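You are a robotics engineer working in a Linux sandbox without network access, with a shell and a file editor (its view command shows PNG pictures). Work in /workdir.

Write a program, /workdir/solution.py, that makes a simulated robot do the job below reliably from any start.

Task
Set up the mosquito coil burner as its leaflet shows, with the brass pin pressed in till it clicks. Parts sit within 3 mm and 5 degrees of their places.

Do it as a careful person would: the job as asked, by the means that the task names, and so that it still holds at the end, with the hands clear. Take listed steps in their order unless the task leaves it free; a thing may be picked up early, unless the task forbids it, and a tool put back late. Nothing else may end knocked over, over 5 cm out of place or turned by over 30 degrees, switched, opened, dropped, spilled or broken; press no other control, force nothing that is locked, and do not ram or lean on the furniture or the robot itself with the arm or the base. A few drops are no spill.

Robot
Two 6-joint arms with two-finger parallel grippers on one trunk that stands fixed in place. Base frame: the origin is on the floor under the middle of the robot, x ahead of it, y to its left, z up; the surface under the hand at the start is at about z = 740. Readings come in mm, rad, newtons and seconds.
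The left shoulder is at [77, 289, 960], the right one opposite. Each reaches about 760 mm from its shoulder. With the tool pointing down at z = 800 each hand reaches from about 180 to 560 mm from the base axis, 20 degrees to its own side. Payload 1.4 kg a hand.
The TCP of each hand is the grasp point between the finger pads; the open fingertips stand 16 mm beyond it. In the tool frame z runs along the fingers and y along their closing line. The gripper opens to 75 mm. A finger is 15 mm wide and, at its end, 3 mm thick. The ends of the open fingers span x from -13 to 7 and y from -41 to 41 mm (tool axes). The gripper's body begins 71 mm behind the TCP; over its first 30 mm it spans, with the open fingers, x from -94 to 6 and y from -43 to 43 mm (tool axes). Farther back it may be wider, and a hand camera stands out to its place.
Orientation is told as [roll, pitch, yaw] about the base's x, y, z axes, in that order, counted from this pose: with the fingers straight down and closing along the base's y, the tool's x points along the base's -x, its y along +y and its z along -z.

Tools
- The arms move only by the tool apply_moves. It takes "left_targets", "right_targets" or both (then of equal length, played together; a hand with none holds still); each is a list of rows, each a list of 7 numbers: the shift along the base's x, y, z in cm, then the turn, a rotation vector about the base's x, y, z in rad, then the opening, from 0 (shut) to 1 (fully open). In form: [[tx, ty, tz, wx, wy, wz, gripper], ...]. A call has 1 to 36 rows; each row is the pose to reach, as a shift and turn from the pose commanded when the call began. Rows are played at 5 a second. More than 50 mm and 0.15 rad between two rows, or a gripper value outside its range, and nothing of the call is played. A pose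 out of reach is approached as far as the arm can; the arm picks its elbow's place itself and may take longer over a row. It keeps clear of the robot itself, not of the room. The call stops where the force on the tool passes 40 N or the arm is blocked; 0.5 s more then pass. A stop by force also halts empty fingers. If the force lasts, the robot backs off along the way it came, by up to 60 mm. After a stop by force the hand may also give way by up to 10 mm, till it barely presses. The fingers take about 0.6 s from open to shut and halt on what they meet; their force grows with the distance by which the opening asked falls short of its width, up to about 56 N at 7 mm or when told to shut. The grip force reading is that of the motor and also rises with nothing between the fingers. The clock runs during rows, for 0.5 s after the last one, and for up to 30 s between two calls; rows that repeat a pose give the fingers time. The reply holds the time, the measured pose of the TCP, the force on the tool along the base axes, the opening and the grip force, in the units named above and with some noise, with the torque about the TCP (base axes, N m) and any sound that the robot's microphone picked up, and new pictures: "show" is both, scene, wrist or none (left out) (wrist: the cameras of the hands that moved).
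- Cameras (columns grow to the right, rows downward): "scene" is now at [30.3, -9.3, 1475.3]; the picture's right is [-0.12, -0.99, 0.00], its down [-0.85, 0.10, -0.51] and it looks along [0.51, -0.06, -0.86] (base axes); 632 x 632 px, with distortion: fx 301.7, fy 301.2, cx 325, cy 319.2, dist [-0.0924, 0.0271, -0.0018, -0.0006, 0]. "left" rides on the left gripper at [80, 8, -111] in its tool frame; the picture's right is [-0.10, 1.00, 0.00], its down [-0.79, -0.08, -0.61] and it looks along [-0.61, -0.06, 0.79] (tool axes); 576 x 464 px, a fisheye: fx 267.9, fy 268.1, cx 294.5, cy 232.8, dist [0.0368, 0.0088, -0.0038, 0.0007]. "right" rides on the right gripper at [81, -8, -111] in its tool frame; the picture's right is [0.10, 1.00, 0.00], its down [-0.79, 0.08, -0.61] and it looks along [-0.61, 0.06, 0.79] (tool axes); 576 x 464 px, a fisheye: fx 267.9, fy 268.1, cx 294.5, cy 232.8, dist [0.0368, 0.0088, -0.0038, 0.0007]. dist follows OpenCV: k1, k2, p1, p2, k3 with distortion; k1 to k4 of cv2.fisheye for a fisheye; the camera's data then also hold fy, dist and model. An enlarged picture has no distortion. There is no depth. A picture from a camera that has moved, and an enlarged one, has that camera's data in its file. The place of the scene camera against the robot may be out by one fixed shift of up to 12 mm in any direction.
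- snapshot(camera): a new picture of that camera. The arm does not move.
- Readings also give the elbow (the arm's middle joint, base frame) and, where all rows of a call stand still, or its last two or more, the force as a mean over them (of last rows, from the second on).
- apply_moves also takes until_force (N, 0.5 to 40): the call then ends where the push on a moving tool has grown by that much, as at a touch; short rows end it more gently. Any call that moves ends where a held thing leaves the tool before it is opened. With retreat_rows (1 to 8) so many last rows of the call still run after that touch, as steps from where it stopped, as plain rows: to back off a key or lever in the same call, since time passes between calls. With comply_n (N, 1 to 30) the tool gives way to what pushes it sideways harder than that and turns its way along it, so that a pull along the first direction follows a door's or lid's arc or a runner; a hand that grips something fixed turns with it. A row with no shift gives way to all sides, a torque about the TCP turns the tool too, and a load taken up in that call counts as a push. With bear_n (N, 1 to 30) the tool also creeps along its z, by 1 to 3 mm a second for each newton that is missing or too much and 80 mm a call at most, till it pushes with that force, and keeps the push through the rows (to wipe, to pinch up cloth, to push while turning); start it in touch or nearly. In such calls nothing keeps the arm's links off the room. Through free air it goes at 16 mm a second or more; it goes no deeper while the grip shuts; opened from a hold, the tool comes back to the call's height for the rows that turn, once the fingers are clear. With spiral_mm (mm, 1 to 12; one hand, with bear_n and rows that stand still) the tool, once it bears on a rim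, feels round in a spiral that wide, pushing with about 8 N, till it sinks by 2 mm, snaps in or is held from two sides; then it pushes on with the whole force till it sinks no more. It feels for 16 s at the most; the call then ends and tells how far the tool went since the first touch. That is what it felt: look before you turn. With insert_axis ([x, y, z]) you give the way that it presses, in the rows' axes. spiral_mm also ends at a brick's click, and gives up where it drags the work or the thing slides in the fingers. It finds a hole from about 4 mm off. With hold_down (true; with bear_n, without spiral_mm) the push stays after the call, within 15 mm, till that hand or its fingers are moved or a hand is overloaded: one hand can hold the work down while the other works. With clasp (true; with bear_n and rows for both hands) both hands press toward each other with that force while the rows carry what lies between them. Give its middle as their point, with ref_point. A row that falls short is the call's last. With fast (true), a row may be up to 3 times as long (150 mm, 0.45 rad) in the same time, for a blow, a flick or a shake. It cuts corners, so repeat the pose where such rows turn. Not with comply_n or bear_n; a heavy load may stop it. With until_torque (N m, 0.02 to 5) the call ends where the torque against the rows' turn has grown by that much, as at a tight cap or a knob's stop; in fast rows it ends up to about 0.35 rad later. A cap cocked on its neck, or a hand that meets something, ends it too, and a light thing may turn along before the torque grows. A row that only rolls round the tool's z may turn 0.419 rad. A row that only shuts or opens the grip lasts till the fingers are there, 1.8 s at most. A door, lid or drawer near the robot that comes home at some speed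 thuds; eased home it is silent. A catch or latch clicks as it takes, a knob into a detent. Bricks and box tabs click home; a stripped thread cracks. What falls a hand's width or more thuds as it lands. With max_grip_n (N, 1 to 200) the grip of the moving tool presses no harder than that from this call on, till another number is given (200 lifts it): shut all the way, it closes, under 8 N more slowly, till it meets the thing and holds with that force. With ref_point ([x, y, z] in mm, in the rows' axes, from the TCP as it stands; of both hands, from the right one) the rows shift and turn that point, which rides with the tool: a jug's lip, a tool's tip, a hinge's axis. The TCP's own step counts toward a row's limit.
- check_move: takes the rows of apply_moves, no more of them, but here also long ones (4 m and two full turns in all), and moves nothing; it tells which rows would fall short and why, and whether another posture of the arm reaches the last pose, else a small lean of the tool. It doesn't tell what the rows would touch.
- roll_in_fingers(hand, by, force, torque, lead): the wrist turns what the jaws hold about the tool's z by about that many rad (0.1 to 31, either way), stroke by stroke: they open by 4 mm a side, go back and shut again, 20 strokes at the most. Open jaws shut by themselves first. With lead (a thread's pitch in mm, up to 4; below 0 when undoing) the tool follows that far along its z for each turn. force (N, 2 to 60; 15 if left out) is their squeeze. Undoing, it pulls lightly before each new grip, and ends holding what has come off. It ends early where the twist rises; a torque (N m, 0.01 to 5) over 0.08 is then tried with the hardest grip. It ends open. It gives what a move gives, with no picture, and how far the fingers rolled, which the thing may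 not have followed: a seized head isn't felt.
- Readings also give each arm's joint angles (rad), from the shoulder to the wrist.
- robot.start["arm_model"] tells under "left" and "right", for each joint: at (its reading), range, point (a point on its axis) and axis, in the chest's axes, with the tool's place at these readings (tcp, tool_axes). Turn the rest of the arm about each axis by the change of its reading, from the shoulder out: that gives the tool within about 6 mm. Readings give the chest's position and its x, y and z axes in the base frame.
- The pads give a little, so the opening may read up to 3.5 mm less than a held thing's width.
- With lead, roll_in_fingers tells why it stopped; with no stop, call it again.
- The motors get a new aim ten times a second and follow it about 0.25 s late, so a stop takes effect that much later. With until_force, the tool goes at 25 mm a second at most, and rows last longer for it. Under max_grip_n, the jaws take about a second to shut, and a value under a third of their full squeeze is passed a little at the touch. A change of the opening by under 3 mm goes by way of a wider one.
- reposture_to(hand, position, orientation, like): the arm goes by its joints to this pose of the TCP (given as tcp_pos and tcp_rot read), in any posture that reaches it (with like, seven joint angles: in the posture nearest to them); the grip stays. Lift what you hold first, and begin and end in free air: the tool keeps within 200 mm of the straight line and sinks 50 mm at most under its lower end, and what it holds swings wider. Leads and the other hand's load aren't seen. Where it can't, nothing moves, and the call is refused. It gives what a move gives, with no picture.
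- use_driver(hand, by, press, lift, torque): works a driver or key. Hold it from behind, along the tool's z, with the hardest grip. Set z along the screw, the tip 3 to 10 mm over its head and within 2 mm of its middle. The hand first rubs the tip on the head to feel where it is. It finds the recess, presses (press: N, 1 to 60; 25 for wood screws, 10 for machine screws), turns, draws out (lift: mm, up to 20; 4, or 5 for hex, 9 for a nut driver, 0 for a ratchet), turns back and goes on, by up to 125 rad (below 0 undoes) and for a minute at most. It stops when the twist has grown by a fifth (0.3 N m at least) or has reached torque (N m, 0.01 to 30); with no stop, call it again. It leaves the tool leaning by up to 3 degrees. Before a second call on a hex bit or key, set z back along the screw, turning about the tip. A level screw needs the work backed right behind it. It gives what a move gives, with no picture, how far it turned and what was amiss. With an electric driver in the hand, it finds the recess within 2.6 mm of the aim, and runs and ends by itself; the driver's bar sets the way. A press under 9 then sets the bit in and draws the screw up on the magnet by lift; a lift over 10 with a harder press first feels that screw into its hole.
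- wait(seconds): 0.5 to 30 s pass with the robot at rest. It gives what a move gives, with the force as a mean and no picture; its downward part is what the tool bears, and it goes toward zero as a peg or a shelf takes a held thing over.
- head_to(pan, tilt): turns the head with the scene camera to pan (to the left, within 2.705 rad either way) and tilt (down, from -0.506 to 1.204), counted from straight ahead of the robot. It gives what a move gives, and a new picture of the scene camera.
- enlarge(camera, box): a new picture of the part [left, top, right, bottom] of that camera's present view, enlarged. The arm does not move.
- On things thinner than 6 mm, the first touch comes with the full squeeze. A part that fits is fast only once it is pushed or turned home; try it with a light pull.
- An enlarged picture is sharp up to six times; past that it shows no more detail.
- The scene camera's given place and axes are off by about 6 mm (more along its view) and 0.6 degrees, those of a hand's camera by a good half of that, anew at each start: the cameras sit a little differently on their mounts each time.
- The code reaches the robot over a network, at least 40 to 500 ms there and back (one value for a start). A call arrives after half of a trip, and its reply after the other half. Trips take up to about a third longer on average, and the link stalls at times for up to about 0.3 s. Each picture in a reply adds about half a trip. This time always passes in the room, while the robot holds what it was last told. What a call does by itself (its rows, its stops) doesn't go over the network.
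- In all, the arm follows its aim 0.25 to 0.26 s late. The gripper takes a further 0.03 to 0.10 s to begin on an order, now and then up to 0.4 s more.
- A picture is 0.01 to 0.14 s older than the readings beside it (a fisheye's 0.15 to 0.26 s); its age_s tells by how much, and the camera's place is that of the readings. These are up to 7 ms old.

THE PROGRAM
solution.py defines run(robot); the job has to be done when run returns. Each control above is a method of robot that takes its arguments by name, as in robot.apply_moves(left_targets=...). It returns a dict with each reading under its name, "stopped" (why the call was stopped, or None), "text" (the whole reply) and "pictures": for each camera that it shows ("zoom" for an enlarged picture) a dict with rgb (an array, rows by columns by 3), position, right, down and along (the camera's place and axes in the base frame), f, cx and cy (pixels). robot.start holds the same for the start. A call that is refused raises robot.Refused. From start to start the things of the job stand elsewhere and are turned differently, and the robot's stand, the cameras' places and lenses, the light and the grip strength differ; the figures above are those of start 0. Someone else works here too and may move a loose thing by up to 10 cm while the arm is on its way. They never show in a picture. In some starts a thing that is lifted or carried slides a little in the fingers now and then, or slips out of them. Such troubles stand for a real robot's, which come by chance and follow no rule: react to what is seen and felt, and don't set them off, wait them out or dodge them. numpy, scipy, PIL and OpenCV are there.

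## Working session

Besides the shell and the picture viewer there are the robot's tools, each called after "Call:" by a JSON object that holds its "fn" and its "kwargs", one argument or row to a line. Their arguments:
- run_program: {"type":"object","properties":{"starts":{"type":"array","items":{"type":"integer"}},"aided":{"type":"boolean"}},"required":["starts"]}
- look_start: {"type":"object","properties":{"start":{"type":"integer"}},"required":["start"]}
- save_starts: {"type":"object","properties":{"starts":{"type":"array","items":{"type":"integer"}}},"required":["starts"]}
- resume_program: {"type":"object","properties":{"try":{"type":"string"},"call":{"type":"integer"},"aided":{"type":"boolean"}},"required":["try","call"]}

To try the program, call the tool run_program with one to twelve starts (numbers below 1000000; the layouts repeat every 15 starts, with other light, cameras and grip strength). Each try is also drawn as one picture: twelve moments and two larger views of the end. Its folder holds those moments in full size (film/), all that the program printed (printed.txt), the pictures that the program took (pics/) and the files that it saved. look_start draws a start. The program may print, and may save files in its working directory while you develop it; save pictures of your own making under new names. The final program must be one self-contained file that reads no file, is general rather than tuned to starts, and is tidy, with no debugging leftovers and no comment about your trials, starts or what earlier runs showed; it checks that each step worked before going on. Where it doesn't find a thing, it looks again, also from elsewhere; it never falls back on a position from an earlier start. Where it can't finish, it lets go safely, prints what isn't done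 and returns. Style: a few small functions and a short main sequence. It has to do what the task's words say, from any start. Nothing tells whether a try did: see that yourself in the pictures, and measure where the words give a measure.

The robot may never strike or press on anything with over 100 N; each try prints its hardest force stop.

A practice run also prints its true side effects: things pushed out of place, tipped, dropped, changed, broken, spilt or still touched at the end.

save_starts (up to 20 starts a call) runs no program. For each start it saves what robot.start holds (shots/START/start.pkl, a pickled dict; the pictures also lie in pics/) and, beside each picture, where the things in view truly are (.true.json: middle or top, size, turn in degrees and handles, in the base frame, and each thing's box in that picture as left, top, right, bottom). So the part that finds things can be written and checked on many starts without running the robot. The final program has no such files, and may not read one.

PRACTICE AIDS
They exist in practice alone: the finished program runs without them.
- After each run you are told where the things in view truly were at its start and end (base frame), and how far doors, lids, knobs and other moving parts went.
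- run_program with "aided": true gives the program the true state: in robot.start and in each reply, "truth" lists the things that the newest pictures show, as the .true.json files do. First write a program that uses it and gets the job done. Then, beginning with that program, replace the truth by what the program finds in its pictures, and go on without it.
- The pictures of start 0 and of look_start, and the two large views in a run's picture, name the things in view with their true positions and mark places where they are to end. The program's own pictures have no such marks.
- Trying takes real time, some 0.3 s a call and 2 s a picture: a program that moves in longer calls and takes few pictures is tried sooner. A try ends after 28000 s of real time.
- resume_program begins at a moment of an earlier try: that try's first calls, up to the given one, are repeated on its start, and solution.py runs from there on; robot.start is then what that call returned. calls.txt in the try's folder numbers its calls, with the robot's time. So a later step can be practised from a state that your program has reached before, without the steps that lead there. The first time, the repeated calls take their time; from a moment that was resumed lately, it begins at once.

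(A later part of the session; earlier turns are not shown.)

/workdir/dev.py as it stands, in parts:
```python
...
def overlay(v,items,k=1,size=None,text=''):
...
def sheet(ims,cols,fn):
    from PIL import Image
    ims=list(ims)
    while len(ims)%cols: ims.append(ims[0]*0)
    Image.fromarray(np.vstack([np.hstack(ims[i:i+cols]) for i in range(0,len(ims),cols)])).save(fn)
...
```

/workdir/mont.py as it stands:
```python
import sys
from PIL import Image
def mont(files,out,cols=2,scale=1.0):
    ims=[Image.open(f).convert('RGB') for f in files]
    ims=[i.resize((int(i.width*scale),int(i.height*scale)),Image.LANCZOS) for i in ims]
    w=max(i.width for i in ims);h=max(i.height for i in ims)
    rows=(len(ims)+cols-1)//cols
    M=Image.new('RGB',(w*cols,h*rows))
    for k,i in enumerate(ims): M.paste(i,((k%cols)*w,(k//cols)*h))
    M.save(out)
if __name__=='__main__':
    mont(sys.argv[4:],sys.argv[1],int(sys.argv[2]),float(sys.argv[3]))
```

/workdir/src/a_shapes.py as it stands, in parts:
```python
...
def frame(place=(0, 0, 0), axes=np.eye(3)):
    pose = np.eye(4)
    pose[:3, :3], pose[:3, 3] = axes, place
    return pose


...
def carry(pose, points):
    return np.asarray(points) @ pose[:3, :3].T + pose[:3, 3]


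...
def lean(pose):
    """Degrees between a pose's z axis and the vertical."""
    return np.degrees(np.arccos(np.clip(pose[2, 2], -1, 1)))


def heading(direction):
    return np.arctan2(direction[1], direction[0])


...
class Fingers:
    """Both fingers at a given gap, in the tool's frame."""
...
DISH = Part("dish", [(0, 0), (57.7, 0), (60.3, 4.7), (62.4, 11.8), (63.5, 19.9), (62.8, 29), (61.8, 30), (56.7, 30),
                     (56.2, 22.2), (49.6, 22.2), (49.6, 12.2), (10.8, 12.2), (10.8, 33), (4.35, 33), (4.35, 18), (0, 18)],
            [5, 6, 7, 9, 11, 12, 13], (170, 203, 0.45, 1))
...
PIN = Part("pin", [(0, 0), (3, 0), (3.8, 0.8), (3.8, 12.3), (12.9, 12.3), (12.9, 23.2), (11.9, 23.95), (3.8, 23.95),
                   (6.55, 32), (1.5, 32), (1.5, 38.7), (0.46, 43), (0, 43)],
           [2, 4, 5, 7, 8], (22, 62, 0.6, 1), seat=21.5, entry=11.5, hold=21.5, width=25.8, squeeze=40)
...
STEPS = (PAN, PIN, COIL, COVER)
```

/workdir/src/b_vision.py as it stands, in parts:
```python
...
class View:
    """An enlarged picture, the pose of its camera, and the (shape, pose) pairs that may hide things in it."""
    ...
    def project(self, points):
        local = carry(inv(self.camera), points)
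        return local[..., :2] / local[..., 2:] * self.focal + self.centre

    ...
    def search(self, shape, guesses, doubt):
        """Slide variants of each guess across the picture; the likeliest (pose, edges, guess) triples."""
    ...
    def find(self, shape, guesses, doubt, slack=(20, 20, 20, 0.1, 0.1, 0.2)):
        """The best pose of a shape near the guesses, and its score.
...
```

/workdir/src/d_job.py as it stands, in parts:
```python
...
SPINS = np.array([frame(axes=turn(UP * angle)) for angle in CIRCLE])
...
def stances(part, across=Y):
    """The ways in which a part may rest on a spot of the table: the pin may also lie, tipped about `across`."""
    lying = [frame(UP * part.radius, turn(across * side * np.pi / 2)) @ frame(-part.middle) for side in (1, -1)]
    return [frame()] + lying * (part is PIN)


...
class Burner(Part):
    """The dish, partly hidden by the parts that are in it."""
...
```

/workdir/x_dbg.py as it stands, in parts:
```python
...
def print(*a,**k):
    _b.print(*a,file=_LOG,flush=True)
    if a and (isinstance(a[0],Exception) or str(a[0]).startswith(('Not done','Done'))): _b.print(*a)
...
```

```bash
cd /workdir && grep '^      #' runs/024_start0/log.txt | grep pin | sed -n 1,14p | cut -c1-100; n=$(grep '^      #' runs/024_start0/log.txt | grep pin | sed -n 3,10p | sed 's/ *#\([0-9]*\).*/\1/'); python3 mont.py tmp/a.png 4 0.7 $(for i in $n; do printf "runs/024_start0/v%03d.jpg " $i; done)
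```

```text
      #5 pin 0.88 at [ 321.  -152.3  729.1] lean 0.7 moved [-3.   1.7  9.5] 0.1s
      #6 pin 0.53 at [ 339.  -148.3  687.9] lean 91.8 moved [ 36.5   5.7 -53.3] 0.1s
      #33 pin 0.89 at [ 321.3 -152.2  728.7] lean 0.7 moved [-2.7  1.8  8.9] 0.1s
      #34 pin 0.54 at [ 340.1 -148.7  685.3] lean 91.3 moved [ 37.6   5.3 -55.9] 0.1s
      #37 pin 0.52 at [ 357.  -189.6  727.7] lean 8.6 moved [ 40.2 -39.6 -12.3] 1.5s
      #38 pin 0.34 at [ 351.8 -169.2  760.5] lean 13.0 moved [ 35.  -19.2  20.5] 0.4s
      #40 pin 0.67 at [ 389.8 -232.1  704.4] lean 2.5 moved [  9.8  -2.1 -15.4] 0.1s
      #41 pin 0.59 at [ 397.1 -216.5  743.4] lean 95.8 moved [38.6 13.5  2.2] 0.1s
      #42 pin 0.31 at [657.4 124.2 725.3] lean 2.9 moved [17.4  2.2  5.6] 0.1s
      #43 pin 0.30 at [645.1  84.2 771.6] lean 91.2 moved [ 26.6 -37.8  30.3] 0.1s
      #44 pin 0.25 at [656.5 171.9 636.4] lean 1.6 moved [ 36.5  21.9 -83.4] 0.1s
      #45 pin 0.30 at [608.7 185.7 720.4] lean 89.8 moved [ 10.2  35.7 -20.9] 0.1s
      #46 pin 0.12 at [ 314.3 -154.5  752.8] lean 2.4 moved [-2.5 -4.4 12.8] 0.1s
      #47 pin 0.20 at [ 299.3 -109.6  769.6] lean 91.3 moved [ 4.  40.5  8.1] 0.1s
```

View /workdir/tmp/a.png

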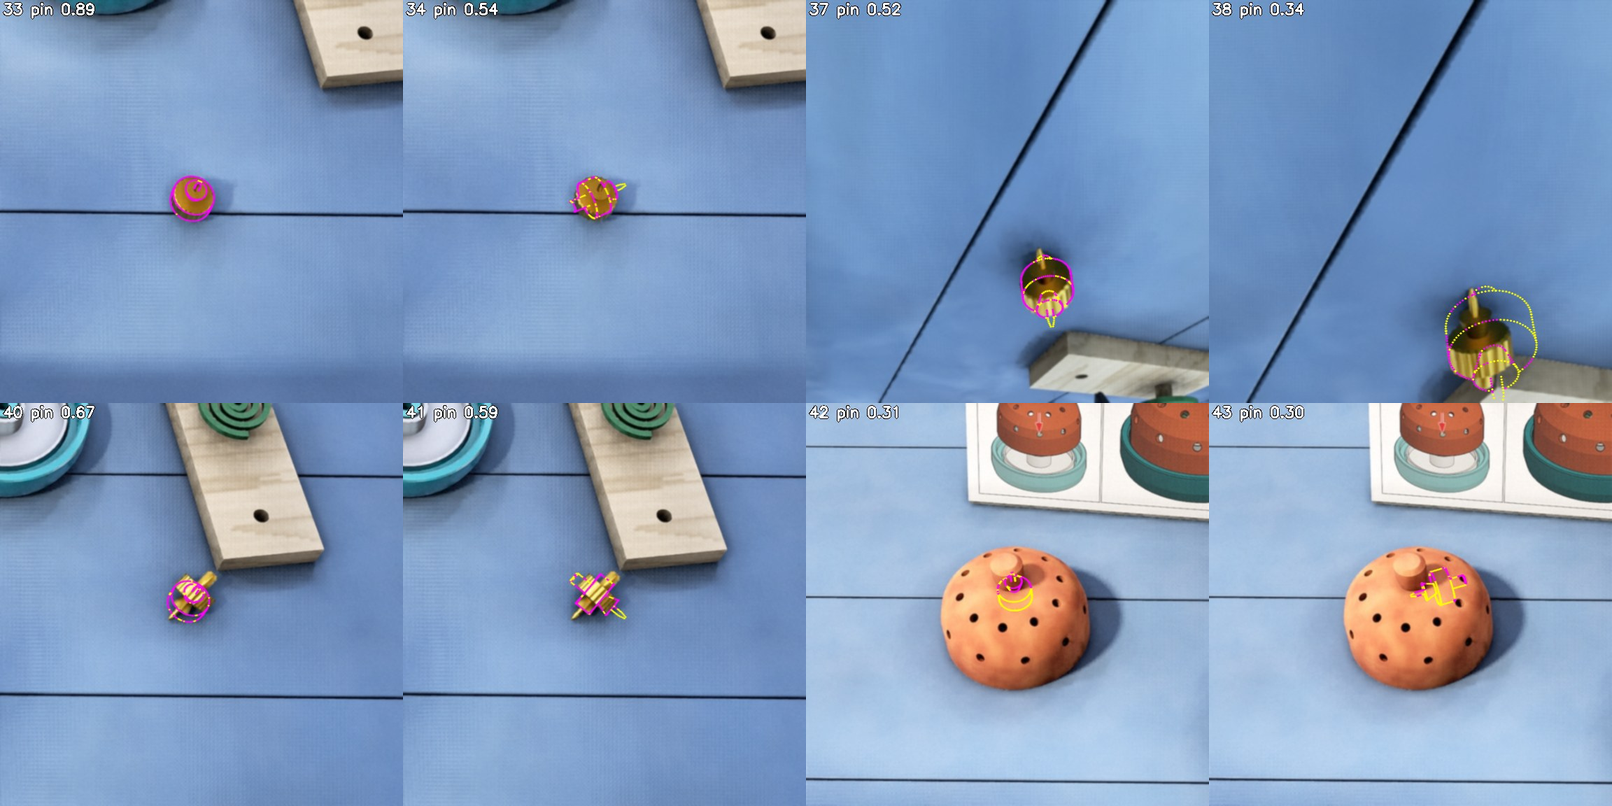

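```bash
cd /workdir && cat >> dev.py <<'E'
import pickle
SHAPES={p.name:p for p in (DISH,)+STEPS}
def load(fn):
    d=pickle.load(open(fn,'rb'))
    v=View.__new__(View); v.camera=d['camera']; v.eye=v.camera[:3,3]; v.focal=d['f']; v.centre=d['c']; v.image=d['rgb'].astype(np.float32)
    v.screens=[(SHAPES[s] if isinstance(s,str) else Fingers(s),p) for s,p in d['screens']]
    shape=SHAPES.get(d['name'])
    if d['name']=='dish': shape=Burner(); shape.placed+=[SHAPES[n] for n in d['placed']]
    return v,shape,d
np.set_printoptions(precision=2,suppress=True,linewidth=170)
E
cat > t14.py <<'E'
from dev import *
v,shape,d=load('runs/024_start0/v041.pkl')
print(v.image.shape,v.focal)
place=carry(d['pose'],PIN.middle); st=stances(PIN)[1]; ims=[]
for k,s in enumerate(SPINS[::2]):
    g=frame(place)@s@frame(-carry(st,PIN.middle))@st
    c=v.search(PIN,[g],(20,0,0))
    p,sc=v.find(PIN,[g],(20,0,0),(20,20,20,.02,.02,.3))
    print(k,round(sc,2),np.degrees(heading(p[:3,2])).round(),lean(p).round(),carry(p,PIN.middle))
    u=v.project(place).astype(int); im=overlay(v,[(PIN,p)],3)[(u[1]-60)*3:(u[1]+60)*3,(u[0]-60)*3:(u[0]+60)*3].copy(); cv2.putText(im,f'{k} {sc:.2f}',(4,20),0,.7,(0,0,0),2); ims.append(im)
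sheet(ims,4,'tmp/a.png')
E
python3 t14.py
```

```text
(632, 632, 3) 1835.8
0 0.57 -1.0 96.0 [ 391.81 -233.34  732.18]
1 0.49 23.0 88.0 [ 409.8  -242.51  714.47]
2 0.56 44.0 92.0 [ 409.78 -244.69  698.9 ]
3 0.52 72.0 88.0 [ 379.74 -224.1   742.99]
4 0.5 90.0 89.0 [ 399.57 -236.95  713.35]
5 0.59 110.0 88.0 [ 411.75 -245.29  680.  ]
6 0.62 138.0 90.0 [ 407.2  -247.36  695.41]
7 0.54 158.0 89.0 [ 365.43 -217.04  759.17]
8 0.54 -178.0 86.0 [ 365.83 -219.24  765.21]
9 0.53 -160.0 90.0 [ 385.01 -233.35  725.31]
10 0.57 -133.0 95.0 [ 384.84 -233.92  736.78]
11 0.5 -117.0 88.0 [ 404.68 -255.86  705.55]
12 0.53 -86.0 92.0 [ 388.61 -236.01  734.09]
13 0.5 -68.0 89.0 [ 378.61 -237.8   759.94]
14 0.55 -47.0 93.0 [ 399.86 -243.31  723.47]
15 0.52 -20.0 86.0 [ 401.19 -238.71  732.73]
```

```bash
cd /workdir && ls && wc -l src/*.py && cat src/a_shapes.py src/b_vision.py
```

```text
__pycache__
build.py
dev.py
explib.py
fit0.py
lg
mont.py
pics
runs
shots
solution.py
src
start0
t1.py
t10.py
t11.py
t12.py
t13.py
t14.py
t2.py
t3.py
t4.py
t5.py
t6.py
t7.py
t8.py
t9.py
tmp
x_arm.py
x_dbg.py
  164 src/a_shapes.py
  176 src/b_vision.py
  152 src/c_arm.py
  389 src/d_job.py
  881 total
"""Set up the mosquito coil burner: ash pan, brass pin, coil and cover go onto the dish in turn.

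The head camera tells roughly where the parts lie. The hand's camera then fits each part's
outline, and the hand is steered by what it sees. Lengths are in mm, poses are 4 x 4 matrices.
"""
from itertools import product

import cv2
import numpy as np
from scipy.spatial.transform import Rotation

TABLE = 740.0
X, Y, UP = np.eye(3)
FINGERS_DOWN = np.diag([-1.0, 1.0, -1.0])
FULL_GAP = 75.0
inv, norm = np.linalg.inv, np.linalg.norm


class Trouble(Exception):
    """A step did not go as it should."""


# ---------------------------------------------------------------- geometry

def frame(place=(0, 0, 0), axes=np.eye(3)):
    pose = np.eye(4)
    pose[:3, :3], pose[:3, 3] = axes, place
    return pose


def turn(vector):
    return cv2.Rodrigues(np.asarray(vector, float))[0]


def turn_of(axes):
    return Rotation.from_matrix(axes).as_rotvec()


def swing(start, end):
    """The least turn that takes one direction into another."""
    axis = np.cross(start, end)
    return turn(axis / (norm(axis) + 1e-12) * np.arctan2(norm(axis), start @ end))


def carry(pose, points):
    return np.asarray(points) @ pose[:3, :3].T + pose[:3, 3]


def raised(pose, height):
    return frame(UP * height) @ pose


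def lean(pose):
    """Degrees between a pose's z axis and the vertical."""
    return np.degrees(np.arccos(np.clip(pose[2, 2], -1, 1)))


def heading(direction):
    return np.arctan2(direction[1], direction[0])


def polar(radius, angle, height):
    return np.stack(np.broadcast_arrays(radius * np.cos(angle), radius * np.sin(angle), height), -1)


def along(line, spacing=1.5):
    """Evenly spaced points on a polyline, and the line's direction at each."""
    line = np.asarray(line, float)
    run = np.r_[0, np.cumsum(norm(np.diff(line, axis=0), axis=1))]
    count = max(1, round(run[-1] / spacing))
    marks = (np.arange(count) + 0.5) * run[-1] / count
    here, ahead = (np.stack([np.interp(marks + d, run, c) for c in line.T], 1) for d in (0, 0.01))
    return here, (ahead - here) * 100


def sampled(lines, spacing):
    return (np.vstack(column) for column in zip(*(along(line, spacing) for line in lines)))


# ---------------------------------------------------------------- shapes

class Part:
    """A round part, given by the (radius, height) corners of its section.

    `rings` are the corners that show as circles, `seat` is the height of its foot in the finished
    burner, `entry` how far above that it begins to engage, `hold` the height at which it is gripped,
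    `width` its width there and `colour` its ranges of hue (degrees) and saturation.
    """

    def __init__(self, name, section, rings, colour, seat=0, entry=0, hold=0, width=0, squeeze=0):
        self.name, self.section, self.rings, self.colour = name, np.array(section, float), rings, colour
        self.seat, self.entry, self.hold, self.width, self.squeeze = seat, entry, hold, width, squeeze
        self.radius, self.height = self.section.max(0)
        self.middle = UP * self.height / 2
        self.size = np.hypot(self.radius, self.height / 2)
        solid = np.zeros((900, 700), np.uint8)
        cv2.fillPoly(solid, [np.round(self.section * 10 + [0, 10]).astype(np.int32)], 1)
        self.solid = cv2.erode(solid, np.ones((3, 3), np.uint8)) > 0

    def contains(self, points):
        row = np.clip(points[..., 2] * 10 + 10.5, 0, 899).astype(int)
        return self.solid[row, np.minimum(np.hypot(points[..., 0], points[..., 1]) * 10 + 0.5, 699).astype(int)]

    def lines(self, eye):
        """Its circles, and the contours of its flanks as seen from `eye`."""
        (r, z), (dr, dz) = self.section.T, np.diff(self.section, axis=0).T
        grazing = np.arccos(np.clip((r[:-1] + (eye[2] - z[:-1]) * dr / (dz + 1e-9)) / norm(eye[:2]), -1, 1))
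        lines = [polar(r[i], np.linspace(0, 2 * np.pi, 121), z[i]) for i in self.rings]
        for i, side in product(np.flatnonzero(dz >= 0), (-1, 1)):
            if 0 < grazing[i] < np.pi and dz[i] > 2:
                lines.append(polar(r[i:i + 2], heading(eye) + side * grazing[i], z[i:i + 2]))
            if i and i not in self.rings and dz[i - 1] >= 0 and r[i] * (grazing[i] - grazing[i - 1]) > 1:
                lines.append(polar(r[i], heading(eye) + side * np.linspace(grazing[i - 1], grazing[i], 40), z[i]))
        return lines


class Coil(Part):
    """A flat spiral band whose outer end lies along x."""

    def lines(self, eye):
        outer, inner = np.linspace(-5.2 * np.pi, 0, 240), np.linspace(0, -4.3 * np.pi, 200)
        face = self.height if eye[2] > 0 else 0
        rim = 28.8 + outer * 7.5 / (2 * np.pi)
        return [np.vstack([polar(rim, outer, face), polar(24.3 + inner * 7.5 / (2 * np.pi), inner, face)]),
                polar(rim[-92:], outer[-92:], self.height - face)]

    def contains(self, points):
        rim = 28.6 - np.mod(-np.arctan2(points[..., 1], points[..., 0]), 2 * np.pi) * 7.5 / (2 * np.pi)
        return (np.hypot(points[..., 0], points[..., 1]) < rim) & (abs(points[..., 2] - 2.5) < 2.4)


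class Fingers:
    """Both fingers at a given gap, in the tool's frame."""
    OUTLINE = np.array([(-38.7, 1.5, -21.6), (-17.3, 0.1, 2), (-4.6, 0, 15.9), (5.8, 0, 16), (6.5, 2.7, 16.1),
                        (6.5, 7.6, -11), (6.6, 13.5, -25.5)])
    middle, size = np.zeros(3), 60.0

    def __init__(self, gap):
        self.gap = gap

    def lines(self, eye):
        return [(self.OUTLINE + Y * self.gap / 2) * [1, side, 1] for side in (-1, 1)]

    def contains(self, points):
        x, y, z = points[..., 0], abs(points[..., 1]) - self.gap / 2, points[..., 2]
        return ((z < 17) & (z > -70) & (x < 7.5) & (x > 0.91 * z - 20.5) & (y > -0.5)
                & (y < np.maximum(6.5 - 0.18 * z, 4 - 0.42 * z)))


DISH = Part("dish", [(0, 0), (57.7, 0), (60.3, 4.7), (62.4, 11.8), (63.5, 19.9), (62.8, 29), (61.8, 30), (56.7, 30),
                     (56.2, 22.2), (49.6, 22.2), (49.6, 12.2), (10.8, 12.2), (10.8, 33), (4.35, 33), (4.35, 18), (0, 18)],
            [5, 6, 7, 9, 11, 12, 13], (170, 203, 0.45, 1))
PAN = Part("ash pan", [(11.5, 0), (46.5, 0), (47, 12), (44.6, 12), (44.6, 3), (15.9, 3), (15.9, 20), (12.5, 20),
                       (11.5, 19)],
           [1, 2, 3, 5, 6, 7], (0, 360, 0, 0.25), seat=12, entry=21, hold=13.5, width=31.8, squeeze=25)
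PIN = Part("pin", [(0, 0), (3, 0), (3.8, 0.8), (3.8, 12.3), (12.9, 12.3), (12.9, 23.2), (11.9, 23.95), (3.8, 23.95),
                   (6.55, 32), (1.5, 32), (1.5, 38.7), (0.46, 43), (0, 43)],
           [2, 4, 5, 7, 8], (22, 62, 0.6, 1), seat=21.5, entry=11.5, hold=21.5, width=25.8, squeeze=40)
COIL = Coil("coil", [(2.75, 0), (28.8, 0), (28.8, 5), (2.75, 5)],
            [], (100, 165, 0.22, 1), seat=52.6, entry=12, hold=2.5, width=50.5, squeeze=6)
COVER = Part("cover", [(52, 0), (55, 0), (55.3, 16), (54.9, 30), (50.4, 42), (39.3, 52), (22.9, 58), (10.2, 59),
                       (11.6, 76.8), (8.1, 80), (0, 80), (0, 56), (36, 50), (52, 30)],
             [1, 7], (3, 38, 0.47, 1), seat=22.2, entry=7.8, hold=70, width=22.5, squeeze=30)
STEPS = (PAN, PIN, COIL, COVER)


# ---------------------------------------------------------------- seeing

def camera_pose(picture):
    axes = np.column_stack([picture[key] for key in ("right", "down", "along")])
    return frame(picture["position"], turn(turn_of(axes)))


class View:
    """An enlarged picture, the pose of its camera, and the (shape, pose) pairs that may hide things in it."""

    def __init__(self, picture, camera, screens=()):
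        self.camera, self.eye, self.screens = camera, camera[:3, 3], list(screens)
        self.focal, self.centre = picture["f"], np.array([picture["cx"], picture["cy"]])
        self.image = cv2.GaussianBlur(picture["rgb"].astype(np.float32), (0, 0), 0.9)

    def project(self, points):
        local = carry(inv(self.camera), points)
        return local[..., :2] / local[..., 2:] * self.focal + self.centre

    def ray(self, pixel):
        return self.camera[:3, :3] @ np.r_[(pixel - self.centre) / self.focal, 1]

    def outline(self, shape, pose, spacing):
        """The visible edge points of a shape, with their directions, in its own frame."""
        points, directions = sampled(shape.lines(carry(inv(pose), self.eye)), spacing)
        pixels = self.project(carry(pose, points))
        seen = ((pixels > 4) & (pixels < len(self.image) - 5)).all(1)
        for screen, place in self.screens + [(shape, pose)] * isinstance(shape, Part):
            start = carry(inv(place) @ pose, points[seen])
            sight = carry(inv(place), self.eye) - start
            steps = np.cumsum(np.linspace(0.4, 2, 110))[:, None, None]
            seen[seen] = ~screen.contains(start + steps * sight / norm(sight, axis=1)[:, None]).any(0)
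        return points[seen], directions[seen]

    def trace(self, pose, points, directions):
        """Pixels of edge points and the edges' normals there."""
        pixels = self.project(carry(pose, points))
        tangents = self.project(carry(pose, points + 0.01 * directions)) - pixels
        return pixels, tangents[:, ::-1] * [1, -1] / (norm(tangents, axis=1)[:, None] + 1e-12)

    def nearest_edges(self, pixels, normals, spread):
        """How far along each normal the likeliest edge lies, and its weight."""
        offsets = np.arange(-3 * spread - 2, 3 * spread + 2.1, 0.5)
        grid = pixels[:, None] + normals[:, None] * offsets[:, None]
        strips = [(grid + side * normals[:, None, ::-1] * [1, -1]).astype(np.float32) for side in (-2, 0, 2)]
        shade = sum(cv2.remap(self.image, s, None, cv2.INTER_CUBIC, borderMode=cv2.BORDER_REPLICATE) for s in strips) / 3
        slope = norm(shade[:, 2:] - shade[:, :-2], axis=2) / (shade.mean((1, 2))[:, None] + 30)
        before, here, after = slope[:, :-2], slope[:, 1:-1], slope[:, 2:]
        place = offsets[2:-2] + 0.25 * (before - after) / np.minimum(before - 2 * here + after, -1e-9)
        weight = ((here >= before) & (here > after)) * here ** 2 / (here ** 2 + 0.05 ** 2)
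        weight = weight * np.exp(-0.5 * (place / spread) ** 2)
        return place[np.arange(len(place)), weight.argmax(1)] * (weight.max(1) > 0), weight.max(1)

    def slope_maps(self, step, margin):
        """Edge strength at every `step`-th pixel, for each of twelve directions."""
        small = cv2.GaussianBlur(np.log(self.image + 25), (0, 0), 0.8 * step)[::step, ::step]
        gx, gy = cv2.Sobel(small, -1, 1, 0) / 8, cv2.Sobel(small, -1, 0, 1) / 8
        slopes = np.array([norm(gx * np.cos(a) + gy * np.sin(a), axis=2) for a in np.arange(12) * np.pi / 12])
        slopes = np.maximum(slopes - np.roll(slopes, 6, 0), 0).astype(np.float32)
        return np.pad(slopes / (slopes + 0.04), ((0, 0), (margin, margin), (margin, margin)))

    def variants(self, shape, pose, depth, tip):
        """A pose brought up to `depth` mm nearer and farther, and tipped by up to `tip` rad."""
        middle = carry(pose, shape.middle)
        sight = middle - self.eye
        across = np.cross(sight, pose[:3, 2]) / norm(np.cross(sight, pose[:3, 2]))
        depths, tips, rolls = (np.arange(-int(limit / step), int(limit / step) + 1) * step
                               for limit, step in ((depth / norm(sight), 0.02), (tip, 0.035), (tip, 0.06)))
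        return [frame(middle + d * sight, turn(t * across + r * sight / norm(sight))) @ frame(-middle) @ pose
                for d, t, r in product(depths, tips, rolls)]

    def search(self, shape, guesses, doubt):
        """Slide variants of each guess across the picture; the likeliest (pose, edges, guess) triples."""
        reach, depth, tip = doubt
        scale = self.focal / norm(carry(guesses[0], shape.middle) - self.eye)
        step = max(2, round(scale * shape.size / 55))
        span = int(min(reach * scale, 300) / step) + 1
        maps, width, found = self.slope_maps(step, span), 2 * span + 1, []
        for guess in guesses:
            edges = self.outline(shape, guess, shape.size / 12)
            for pose in self.variants(shape, guess, depth, tip):
                pixels, normals = self.trace(pose, *edges)
                cells = np.round(np.clip(pixels, 0, len(self.image) - step) / step).astype(int)
                votes = np.zeros((width, width), np.float32)
                for (u, v), kind in zip(cells, np.round(heading(normals.T) * 12 / np.pi).astype(int) % 12):
                    votes += maps[kind, v:v + width, u:u + width]
                shift = (np.array(np.unravel_index(votes.argmax(), votes.shape))[::-1] - span) * step
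                middle = carry(pose, shape.middle)
                slide = swing(middle - self.eye, self.ray(self.project(middle) + shift))
                found.append((votes.max() / (len(pixels) + 10), frame(self.eye, slide) @ frame(-self.eye) @ pose,
                              edges, guess))
        return [item[1:] for item in sorted(found, key=lambda item: -item[0])[:8]]

    def refine(self, shape, pose, edges, spreads, slack):
        """Pull a pose onto the edges in the picture; `slack` says how freely it shifts (mm) and turns (rad).

        Returns the pose and the share of its edges that the picture bears out.
        """
        if len(edges[0]) < 15:
            return pose, 0.0
        start, stiffness = pose, np.diag(50 / np.square(slack))
        for spread in spreads:
            pixels, normals = self.trace(pose, *edges)
            miss, weight = self.nearest_edges(pixels, normals, spread)
            world, middle = carry(pose, edges[0]), carry(pose, shape.middle)
            pull = np.stack([((self.project(world + 0.01 * axis) - pixels) * normals).sum(1) * 100
                             for axis in (X, Y, UP)], 1)
            rows = np.hstack([pull, np.cross(world - middle, pull)])
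            drift = np.r_[middle - carry(start, shape.middle), turn_of(pose[:3, :3] @ start[:3, :3].T)]
            trusted = rows.T * weight * 3000 / len(weight)
            step = np.linalg.solve(trusted @ rows + stiffness, trusted @ miss - stiffness @ drift)
            pose = frame(middle + step[:3], turn(step[3:])) @ frame(-middle) @ pose
        return pose, weight.mean()

    def find(self, shape, guesses, doubt, slack=(20, 20, 20, 0.1, 0.1, 0.2)):
        """The best pose of a shape near the guesses, and its score.

        `doubt` is how far off they may be: across the view (mm), along it (mm) and in tilt (rad).
        """
        reach, depth, tip = doubt
        found = self.search(shape, guesses, doubt)
        if reach > 20:
            pose, _, guess = found[0]
            sight, before = carry(pose, shape.middle) - self.eye, carry(guess, shape.middle) - self.eye
            centred = frame(sight * norm(before) / norm(sight) - before) @ guess
            found += self.search(shape, [centred], (15, depth, tip))
        fits = [self.refine(shape, pose, edges, (5, 4, 3, 3, 2, 2, 1.5), slack) for pose, edges, _ in found]
        pose, score = max(fits, key=lambda fit: fit[1])
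        for spreads in ((3, 2.5, 2, 2), (1.5,) * 5):
            pose, score = self.refine(shape, pose, self.outline(shape, pose, shape.size / 40), spreads, slack)
        return pose, score


def enlarged(robot, name, lens, camera, points, screens=()):
    """A view through the camera `name` that just takes in the given points."""
    local = carry(inv(camera), points)
    flat = local[:, :2] / np.maximum(local[:, 2:], 20)
    low, high = np.clip(flat.min(0), -1.2, 1), np.clip(flat.max(0), -1, 1.2)
    half = max((high - low).max() / 2, 50 / lens["f"])
    corners = (low + high) / 2 + half * np.array([(-1, -1), (-1, 1), (1, -1), (1, 1)])
    if lens.get("model") == "fisheye":
        corners *= (np.arctan(norm(corners, axis=1)) / norm(corners, axis=1))[:, None]
    u, v = (corners * lens["f"] + [lens["cx"], lens["cy"]]).T
    limit = np.array(lens["rgb"].shape[1::-1])
    first = np.clip([u[:2].max(), v[::2].max()], 0, limit - 60)
    last = np.clip([u[2:].min(), v[1::2].min()], first + 60, limit)
    picture = robot.enlarge(camera=name, box=[int(edge) for edge in (*first, *last)])["pictures"]["zoom"]
    return View(picture, camera, screens)


def hull(part, pose, margin=0):
    """Points on the circles that bound a part."""
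    angles = np.arange(12) * np.pi / 6
    return carry(pose, np.vstack([polar(part.radius + margin, angles, z) for z in (-margin / 2, part.height + margin / 2)]))


def patches(view, part, count=4):
    """Where patches of a part's colour and size stand alone on the table, the likeliest first."""
    grid = np.stack(np.meshgrid(np.arange(170, 820, 2.0), np.arange(-520, 520, 2.0), [TABLE + 22]), -1)[:, :, 0]
    top = cv2.remap(view.image, view.project(grid).astype(np.float32), None, cv2.INTER_LINEAR)
    hue, saturation, _ = cv2.split(cv2.cvtColor(top / 255, cv2.COLOR_RGB2HSV))
    h0, h1, s0, s1 = part.colour
    own = np.float32((hue >= h0) & (hue <= h1) & (saturation >= s0) & (saturation <= s1))
    table = np.float32((abs(hue - 217) < 16) & (saturation > 0.25))
    distance = np.hypot(*np.mgrid[-52:53, -52:53]) * 2
    disc, ring = np.float32(distance < 0.85 * part.radius), np.float32(abs(distance - 1.25 * part.radius - 12) < 7)
    inside, beside, free = (cv2.filter2D(mask, -1, k / k.sum()) for mask, k in ((own, disc), (own, ring), (table, ring)))
    merit = (inside - beside) * (0.6 + 0.4 * free)
    found = []
    while len(found) < count and merit.max() > 0.15:
        best = np.unravel_index(merit.argmax(), merit.shape)
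        found.append(grid[best])
        merit[norm(grid - grid[best], axis=2) < part.radius + 20] = 0
    return found
```

```bash
cd /workdir && cat src/c_arm.py
```

```text
# ---------------------------------------------------------------- arms

PAD = np.array([0.0, 0.0, 10.0])
HAND = np.array([(x, y, z) for x, y, z in product((-94, -45, 6), (-48, 0, 48), (-71, -110))]
                + [(x, y, z) for x, y, z in product((75, 103), (-22, 22), (-108, -136))]
                + [(x, y, -55) for x, y in product((-58, 8), (-55, 55))] + [(40, 0, -125), (-10, 0, -190)], float)
FRICTION = np.array([5, 15, 12, 9, 8, 7]) / 1000
STIFFNESS = np.array([80, 80, 80, 11, 10, 10]) * 1000.0


def attitude(yaw, tilt):
    """Tool axes with the fingers leaning by `tilt` toward the heading `yaw`."""
    return turn(UP * yaw) @ turn(-Y * tilt) @ FINGERS_DOWN


class Arm:
    """One arm. Its soft joints stick and sag: fine moves end in a fading dither and learn the sag."""

    def __init__(self, robot, name):
        self.robot, self.name, self.side = robot, name, 1 if name == "left" else -1
        model, chest = robot.start["arm_model"][name], np.array(robot.start["chest position"])
        self.used = np.flatnonzero(norm(model["axis"], axis=1))
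        self.home, self.limits, pivots, axes = (np.array(model[key])[self.used] for key in ("at", "range", "point", "axis"))
        self.pivots, self.axes = pivots + chest, axes / norm(axes, axis=1)[:, None]
        self.limits += [[0.05, -0.05], [0.05, -0.05], [0.35, -0.4], [0.03, -0.03], [0.1, -0.1], [0.05, -0.05]]
        self.tool = frame(chest + model["tcp"], turn(turn_of(np.transpose(model["tool_axes"]))))
        self.reading, self.sag, self.bend = robot.start, np.zeros(6), np.eye(4)
        self.command = self.joints
        self.opening, self.load, self.held = 1.0, None, None
        self.lens = robot.start["pictures"][name]
        self.mount = inv(self.pose) @ camera_pose(self.lens)

    @property
    def pose(self):
        """The tool's pose: as read, and bent by what the camera last showed."""
        axes = Rotation.from_euler("xyz", self.reading[self.name + "_tcp_rot"]).as_matrix() @ FINGERS_DOWN
        return frame(self.reading[self.name + "_tcp_pos"], axes) @ self.bend

    @property
    def gap(self):
        return self.reading[self.name + "_finger_gap"]

    @property
    def joints(self):
        return self.solve(self.pose, np.array(self.reading[self.name + "_joint angles"])[self.used], 0.25)[0]

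    def bearing(self, place):
        return heading(place[:2] - self.pivots[0, :2])

    def forward(self, joints):
        """Tool poses and Jacobians for joint angles (any number of sets at once)."""
        poses, pivots, axes = np.eye(4), [], []
        for pivot, axis, angle in zip(self.pivots, self.axes, np.moveaxis(joints - self.home, -1, 0)):
            link = np.zeros(angle.shape + (4, 4)) + np.eye(4)
            link[..., :3, :3] = Rotation.from_rotvec(angle[..., None] * axis).as_matrix()
            link[..., :3, 3] = pivot - link[..., :3, :3] @ pivot
            poses = poses @ link
            pivots.append(poses[..., :3, :] @ np.r_[pivot, 1])
            axes.append(poses[..., :3, :3] @ axis)
        poses = poses @ self.tool @ self.bend
        jacobian = np.concatenate([np.cross(axes, poses[..., :3, 3] - np.array(pivots)), axes], -1)
        return poses, np.moveaxis(jacobian, 0, -1)

    def solve(self, poses, joints=None, leeway=0.0):
        """Joint angles that come nearest to tool poses, and by how much (mm) they miss."""
        if joints is None:
            joints = np.zeros(poses.shape[:-2] + (6,)) + [0, 0.6, 1.6, 0.6, 1.57, 0]
            joints[..., 0] = -heading((poses[..., :2, 3] - self.pivots[0, :2]).T)
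        weights = np.array([1, 1, 1, 200, 200, 200.0])
        for _ in range(40):
            reached, jacobian = self.forward(joints)
            twist = turn_of(poses[..., :3, :3] @ np.swapaxes(reached[..., :3, :3], -1, -2))
            error = np.concatenate([(poses - reached)[..., :3, 3], twist], -1) * weights
            if abs(error).max() < 0.005:
                break
            back = np.swapaxes(jacobian, -1, -2) * weights
            step = np.linalg.solve(back @ np.swapaxes(back, -1, -2) + 25 * np.eye(6), back @ error[..., None])[..., 0]
            step /= np.maximum(1, abs(step).max(-1, keepdims=True) / 0.4)
            joints = np.clip(joints + step, self.limits[:, 0] - leeway, self.limits[:, 1] + leeway)
        return joints, norm(error, axis=-1)

    def play(self, path, **options):
        """Command the joints along a path."""
        for first in range(0, len(path), 35):
            origin, *poses = self.forward(np.vstack([self.command, path[first:first + 35]]))[0]
            rows = [[*(pose - origin)[:3, 3] / 10, *turn_of(pose[:3, :3] @ origin[:3, :3].T), self.opening]
                    for pose in poses + poses[-1:]]
            self.reading = self.robot.apply_moves(**{self.name + "_targets": np.array(rows).tolist()}, **options)
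            self.command = path[first:first + 35][-1]
            if reason := self.reading["stopped"]:
                self.relax()
                raise Trouble(f"the {self.name} arm was stopped: {reason}")

    def relax(self):
        """Command the pose that the arm is in."""
        self.command = self.joints
        place, turned, joints = (self.reading[self.name + key] for key in ("_tcp_pos", "_tcp_rot", "_joint angles"))
        self.reading = self.robot.reposture_to(hand=self.name, position=place, orientation=turned, like=joints)

    def route(self, goal, pace):
        """Joint commands that lead to a pose at `pace` mm a row."""
        end = self.solve(goal, self.joints if norm((goal - self.pose)[:3, 3]) < 80 else None)[0] + self.sag
        probe = self.forward(np.linspace(self.command, end, 13))[0]
        strides = norm(np.diff(probe[:, :3, 3], axis=0), axis=1)
        turns = norm(turn_of(probe[1:, :3, :3] @ np.swapaxes(probe[:-1, :3, :3], 1, 2)), axis=1)
        return np.linspace(self.command, end, int(12 * max(strides.max() / pace, turns.max() / 0.1)) + 2)[1:]

    def glide(self, goal, pace):
        """Go to a pose, with the command leading by as much as friction holds each joint back."""
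        path = self.route(goal, pace)
        lead = FRICTION * np.tanh((path[-1] - self.sag - self.joints) / 0.02)
        self.play(np.vstack([path + lead, path[-1]]), fast=True)

    def settle(self, goal, pace=5.0, learn=0.5):
        """Go to a pose with the joints shaken loose. Only a free hand should `learn` from the miss."""
        path = self.route(goal, pace)
        end = path[-1]
        swings = np.r_[np.full(len(path), 2.1), np.linspace(2.1, 0.7, 12), 0]
        swings *= (-1) ** np.arange(len(swings))[::-1]
        dither = swings[:, None] * FRICTION * [1, 1, -1, 1, 1, 1]
        self.play(np.vstack([path, np.tile(end, (13, 1))]) + dither, fast=True)
        self.sag = np.clip(self.sag + learn * (end - self.sag - self.joints), -0.08, 0.08)

    def push(self, rest, force):
        """Bear straight down with about this force, on top of the joint command `rest`."""
        end = rest - self.forward(self.joints)[1][2] * force / STIFFNESS
        self.play(np.linspace(self.command, end, 9)[1:])

    def grip(self, gap, force=200):
        self.opening = float(np.clip(gap / FULL_GAP, 0, 1))
        self.play(np.tile(self.command, (4, 1)), max_grip_n=force)

    def view(self, points, screens=()):
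        return enlarged(self.robot, self.name, self.lens, self.pose @ self.mount, points, screens)

    def calibrate(self):
        """Find where the hand's camera truly sits, from the outline of the open fingers."""
        fingers = Fingers(self.gap)
        view = self.view(carry(self.pose, [(6, -58, 24), (6, 58, 24), (-20, 0, -20)]))
        pose, score = view.find(fingers, [self.pose], (14, 22, 0), slack=(20, 20, 20, 0.003, 0.003, 0.003))
        if score > 0.8:
            self.mount = inv(pose) @ view.camera
        return score > 0.8

    def level(self, pose):
        """Correct the tool's attitude by a part that is known to stand level; returns the part's corrected pose."""
        tool = self.pose
        right = frame(tool[:3, 3], swing(pose[:3, 2], UP)) @ frame(-tool[:3, 3])
        self.bend = self.bend @ inv(tool) @ right @ tool
        return right @ pose
```

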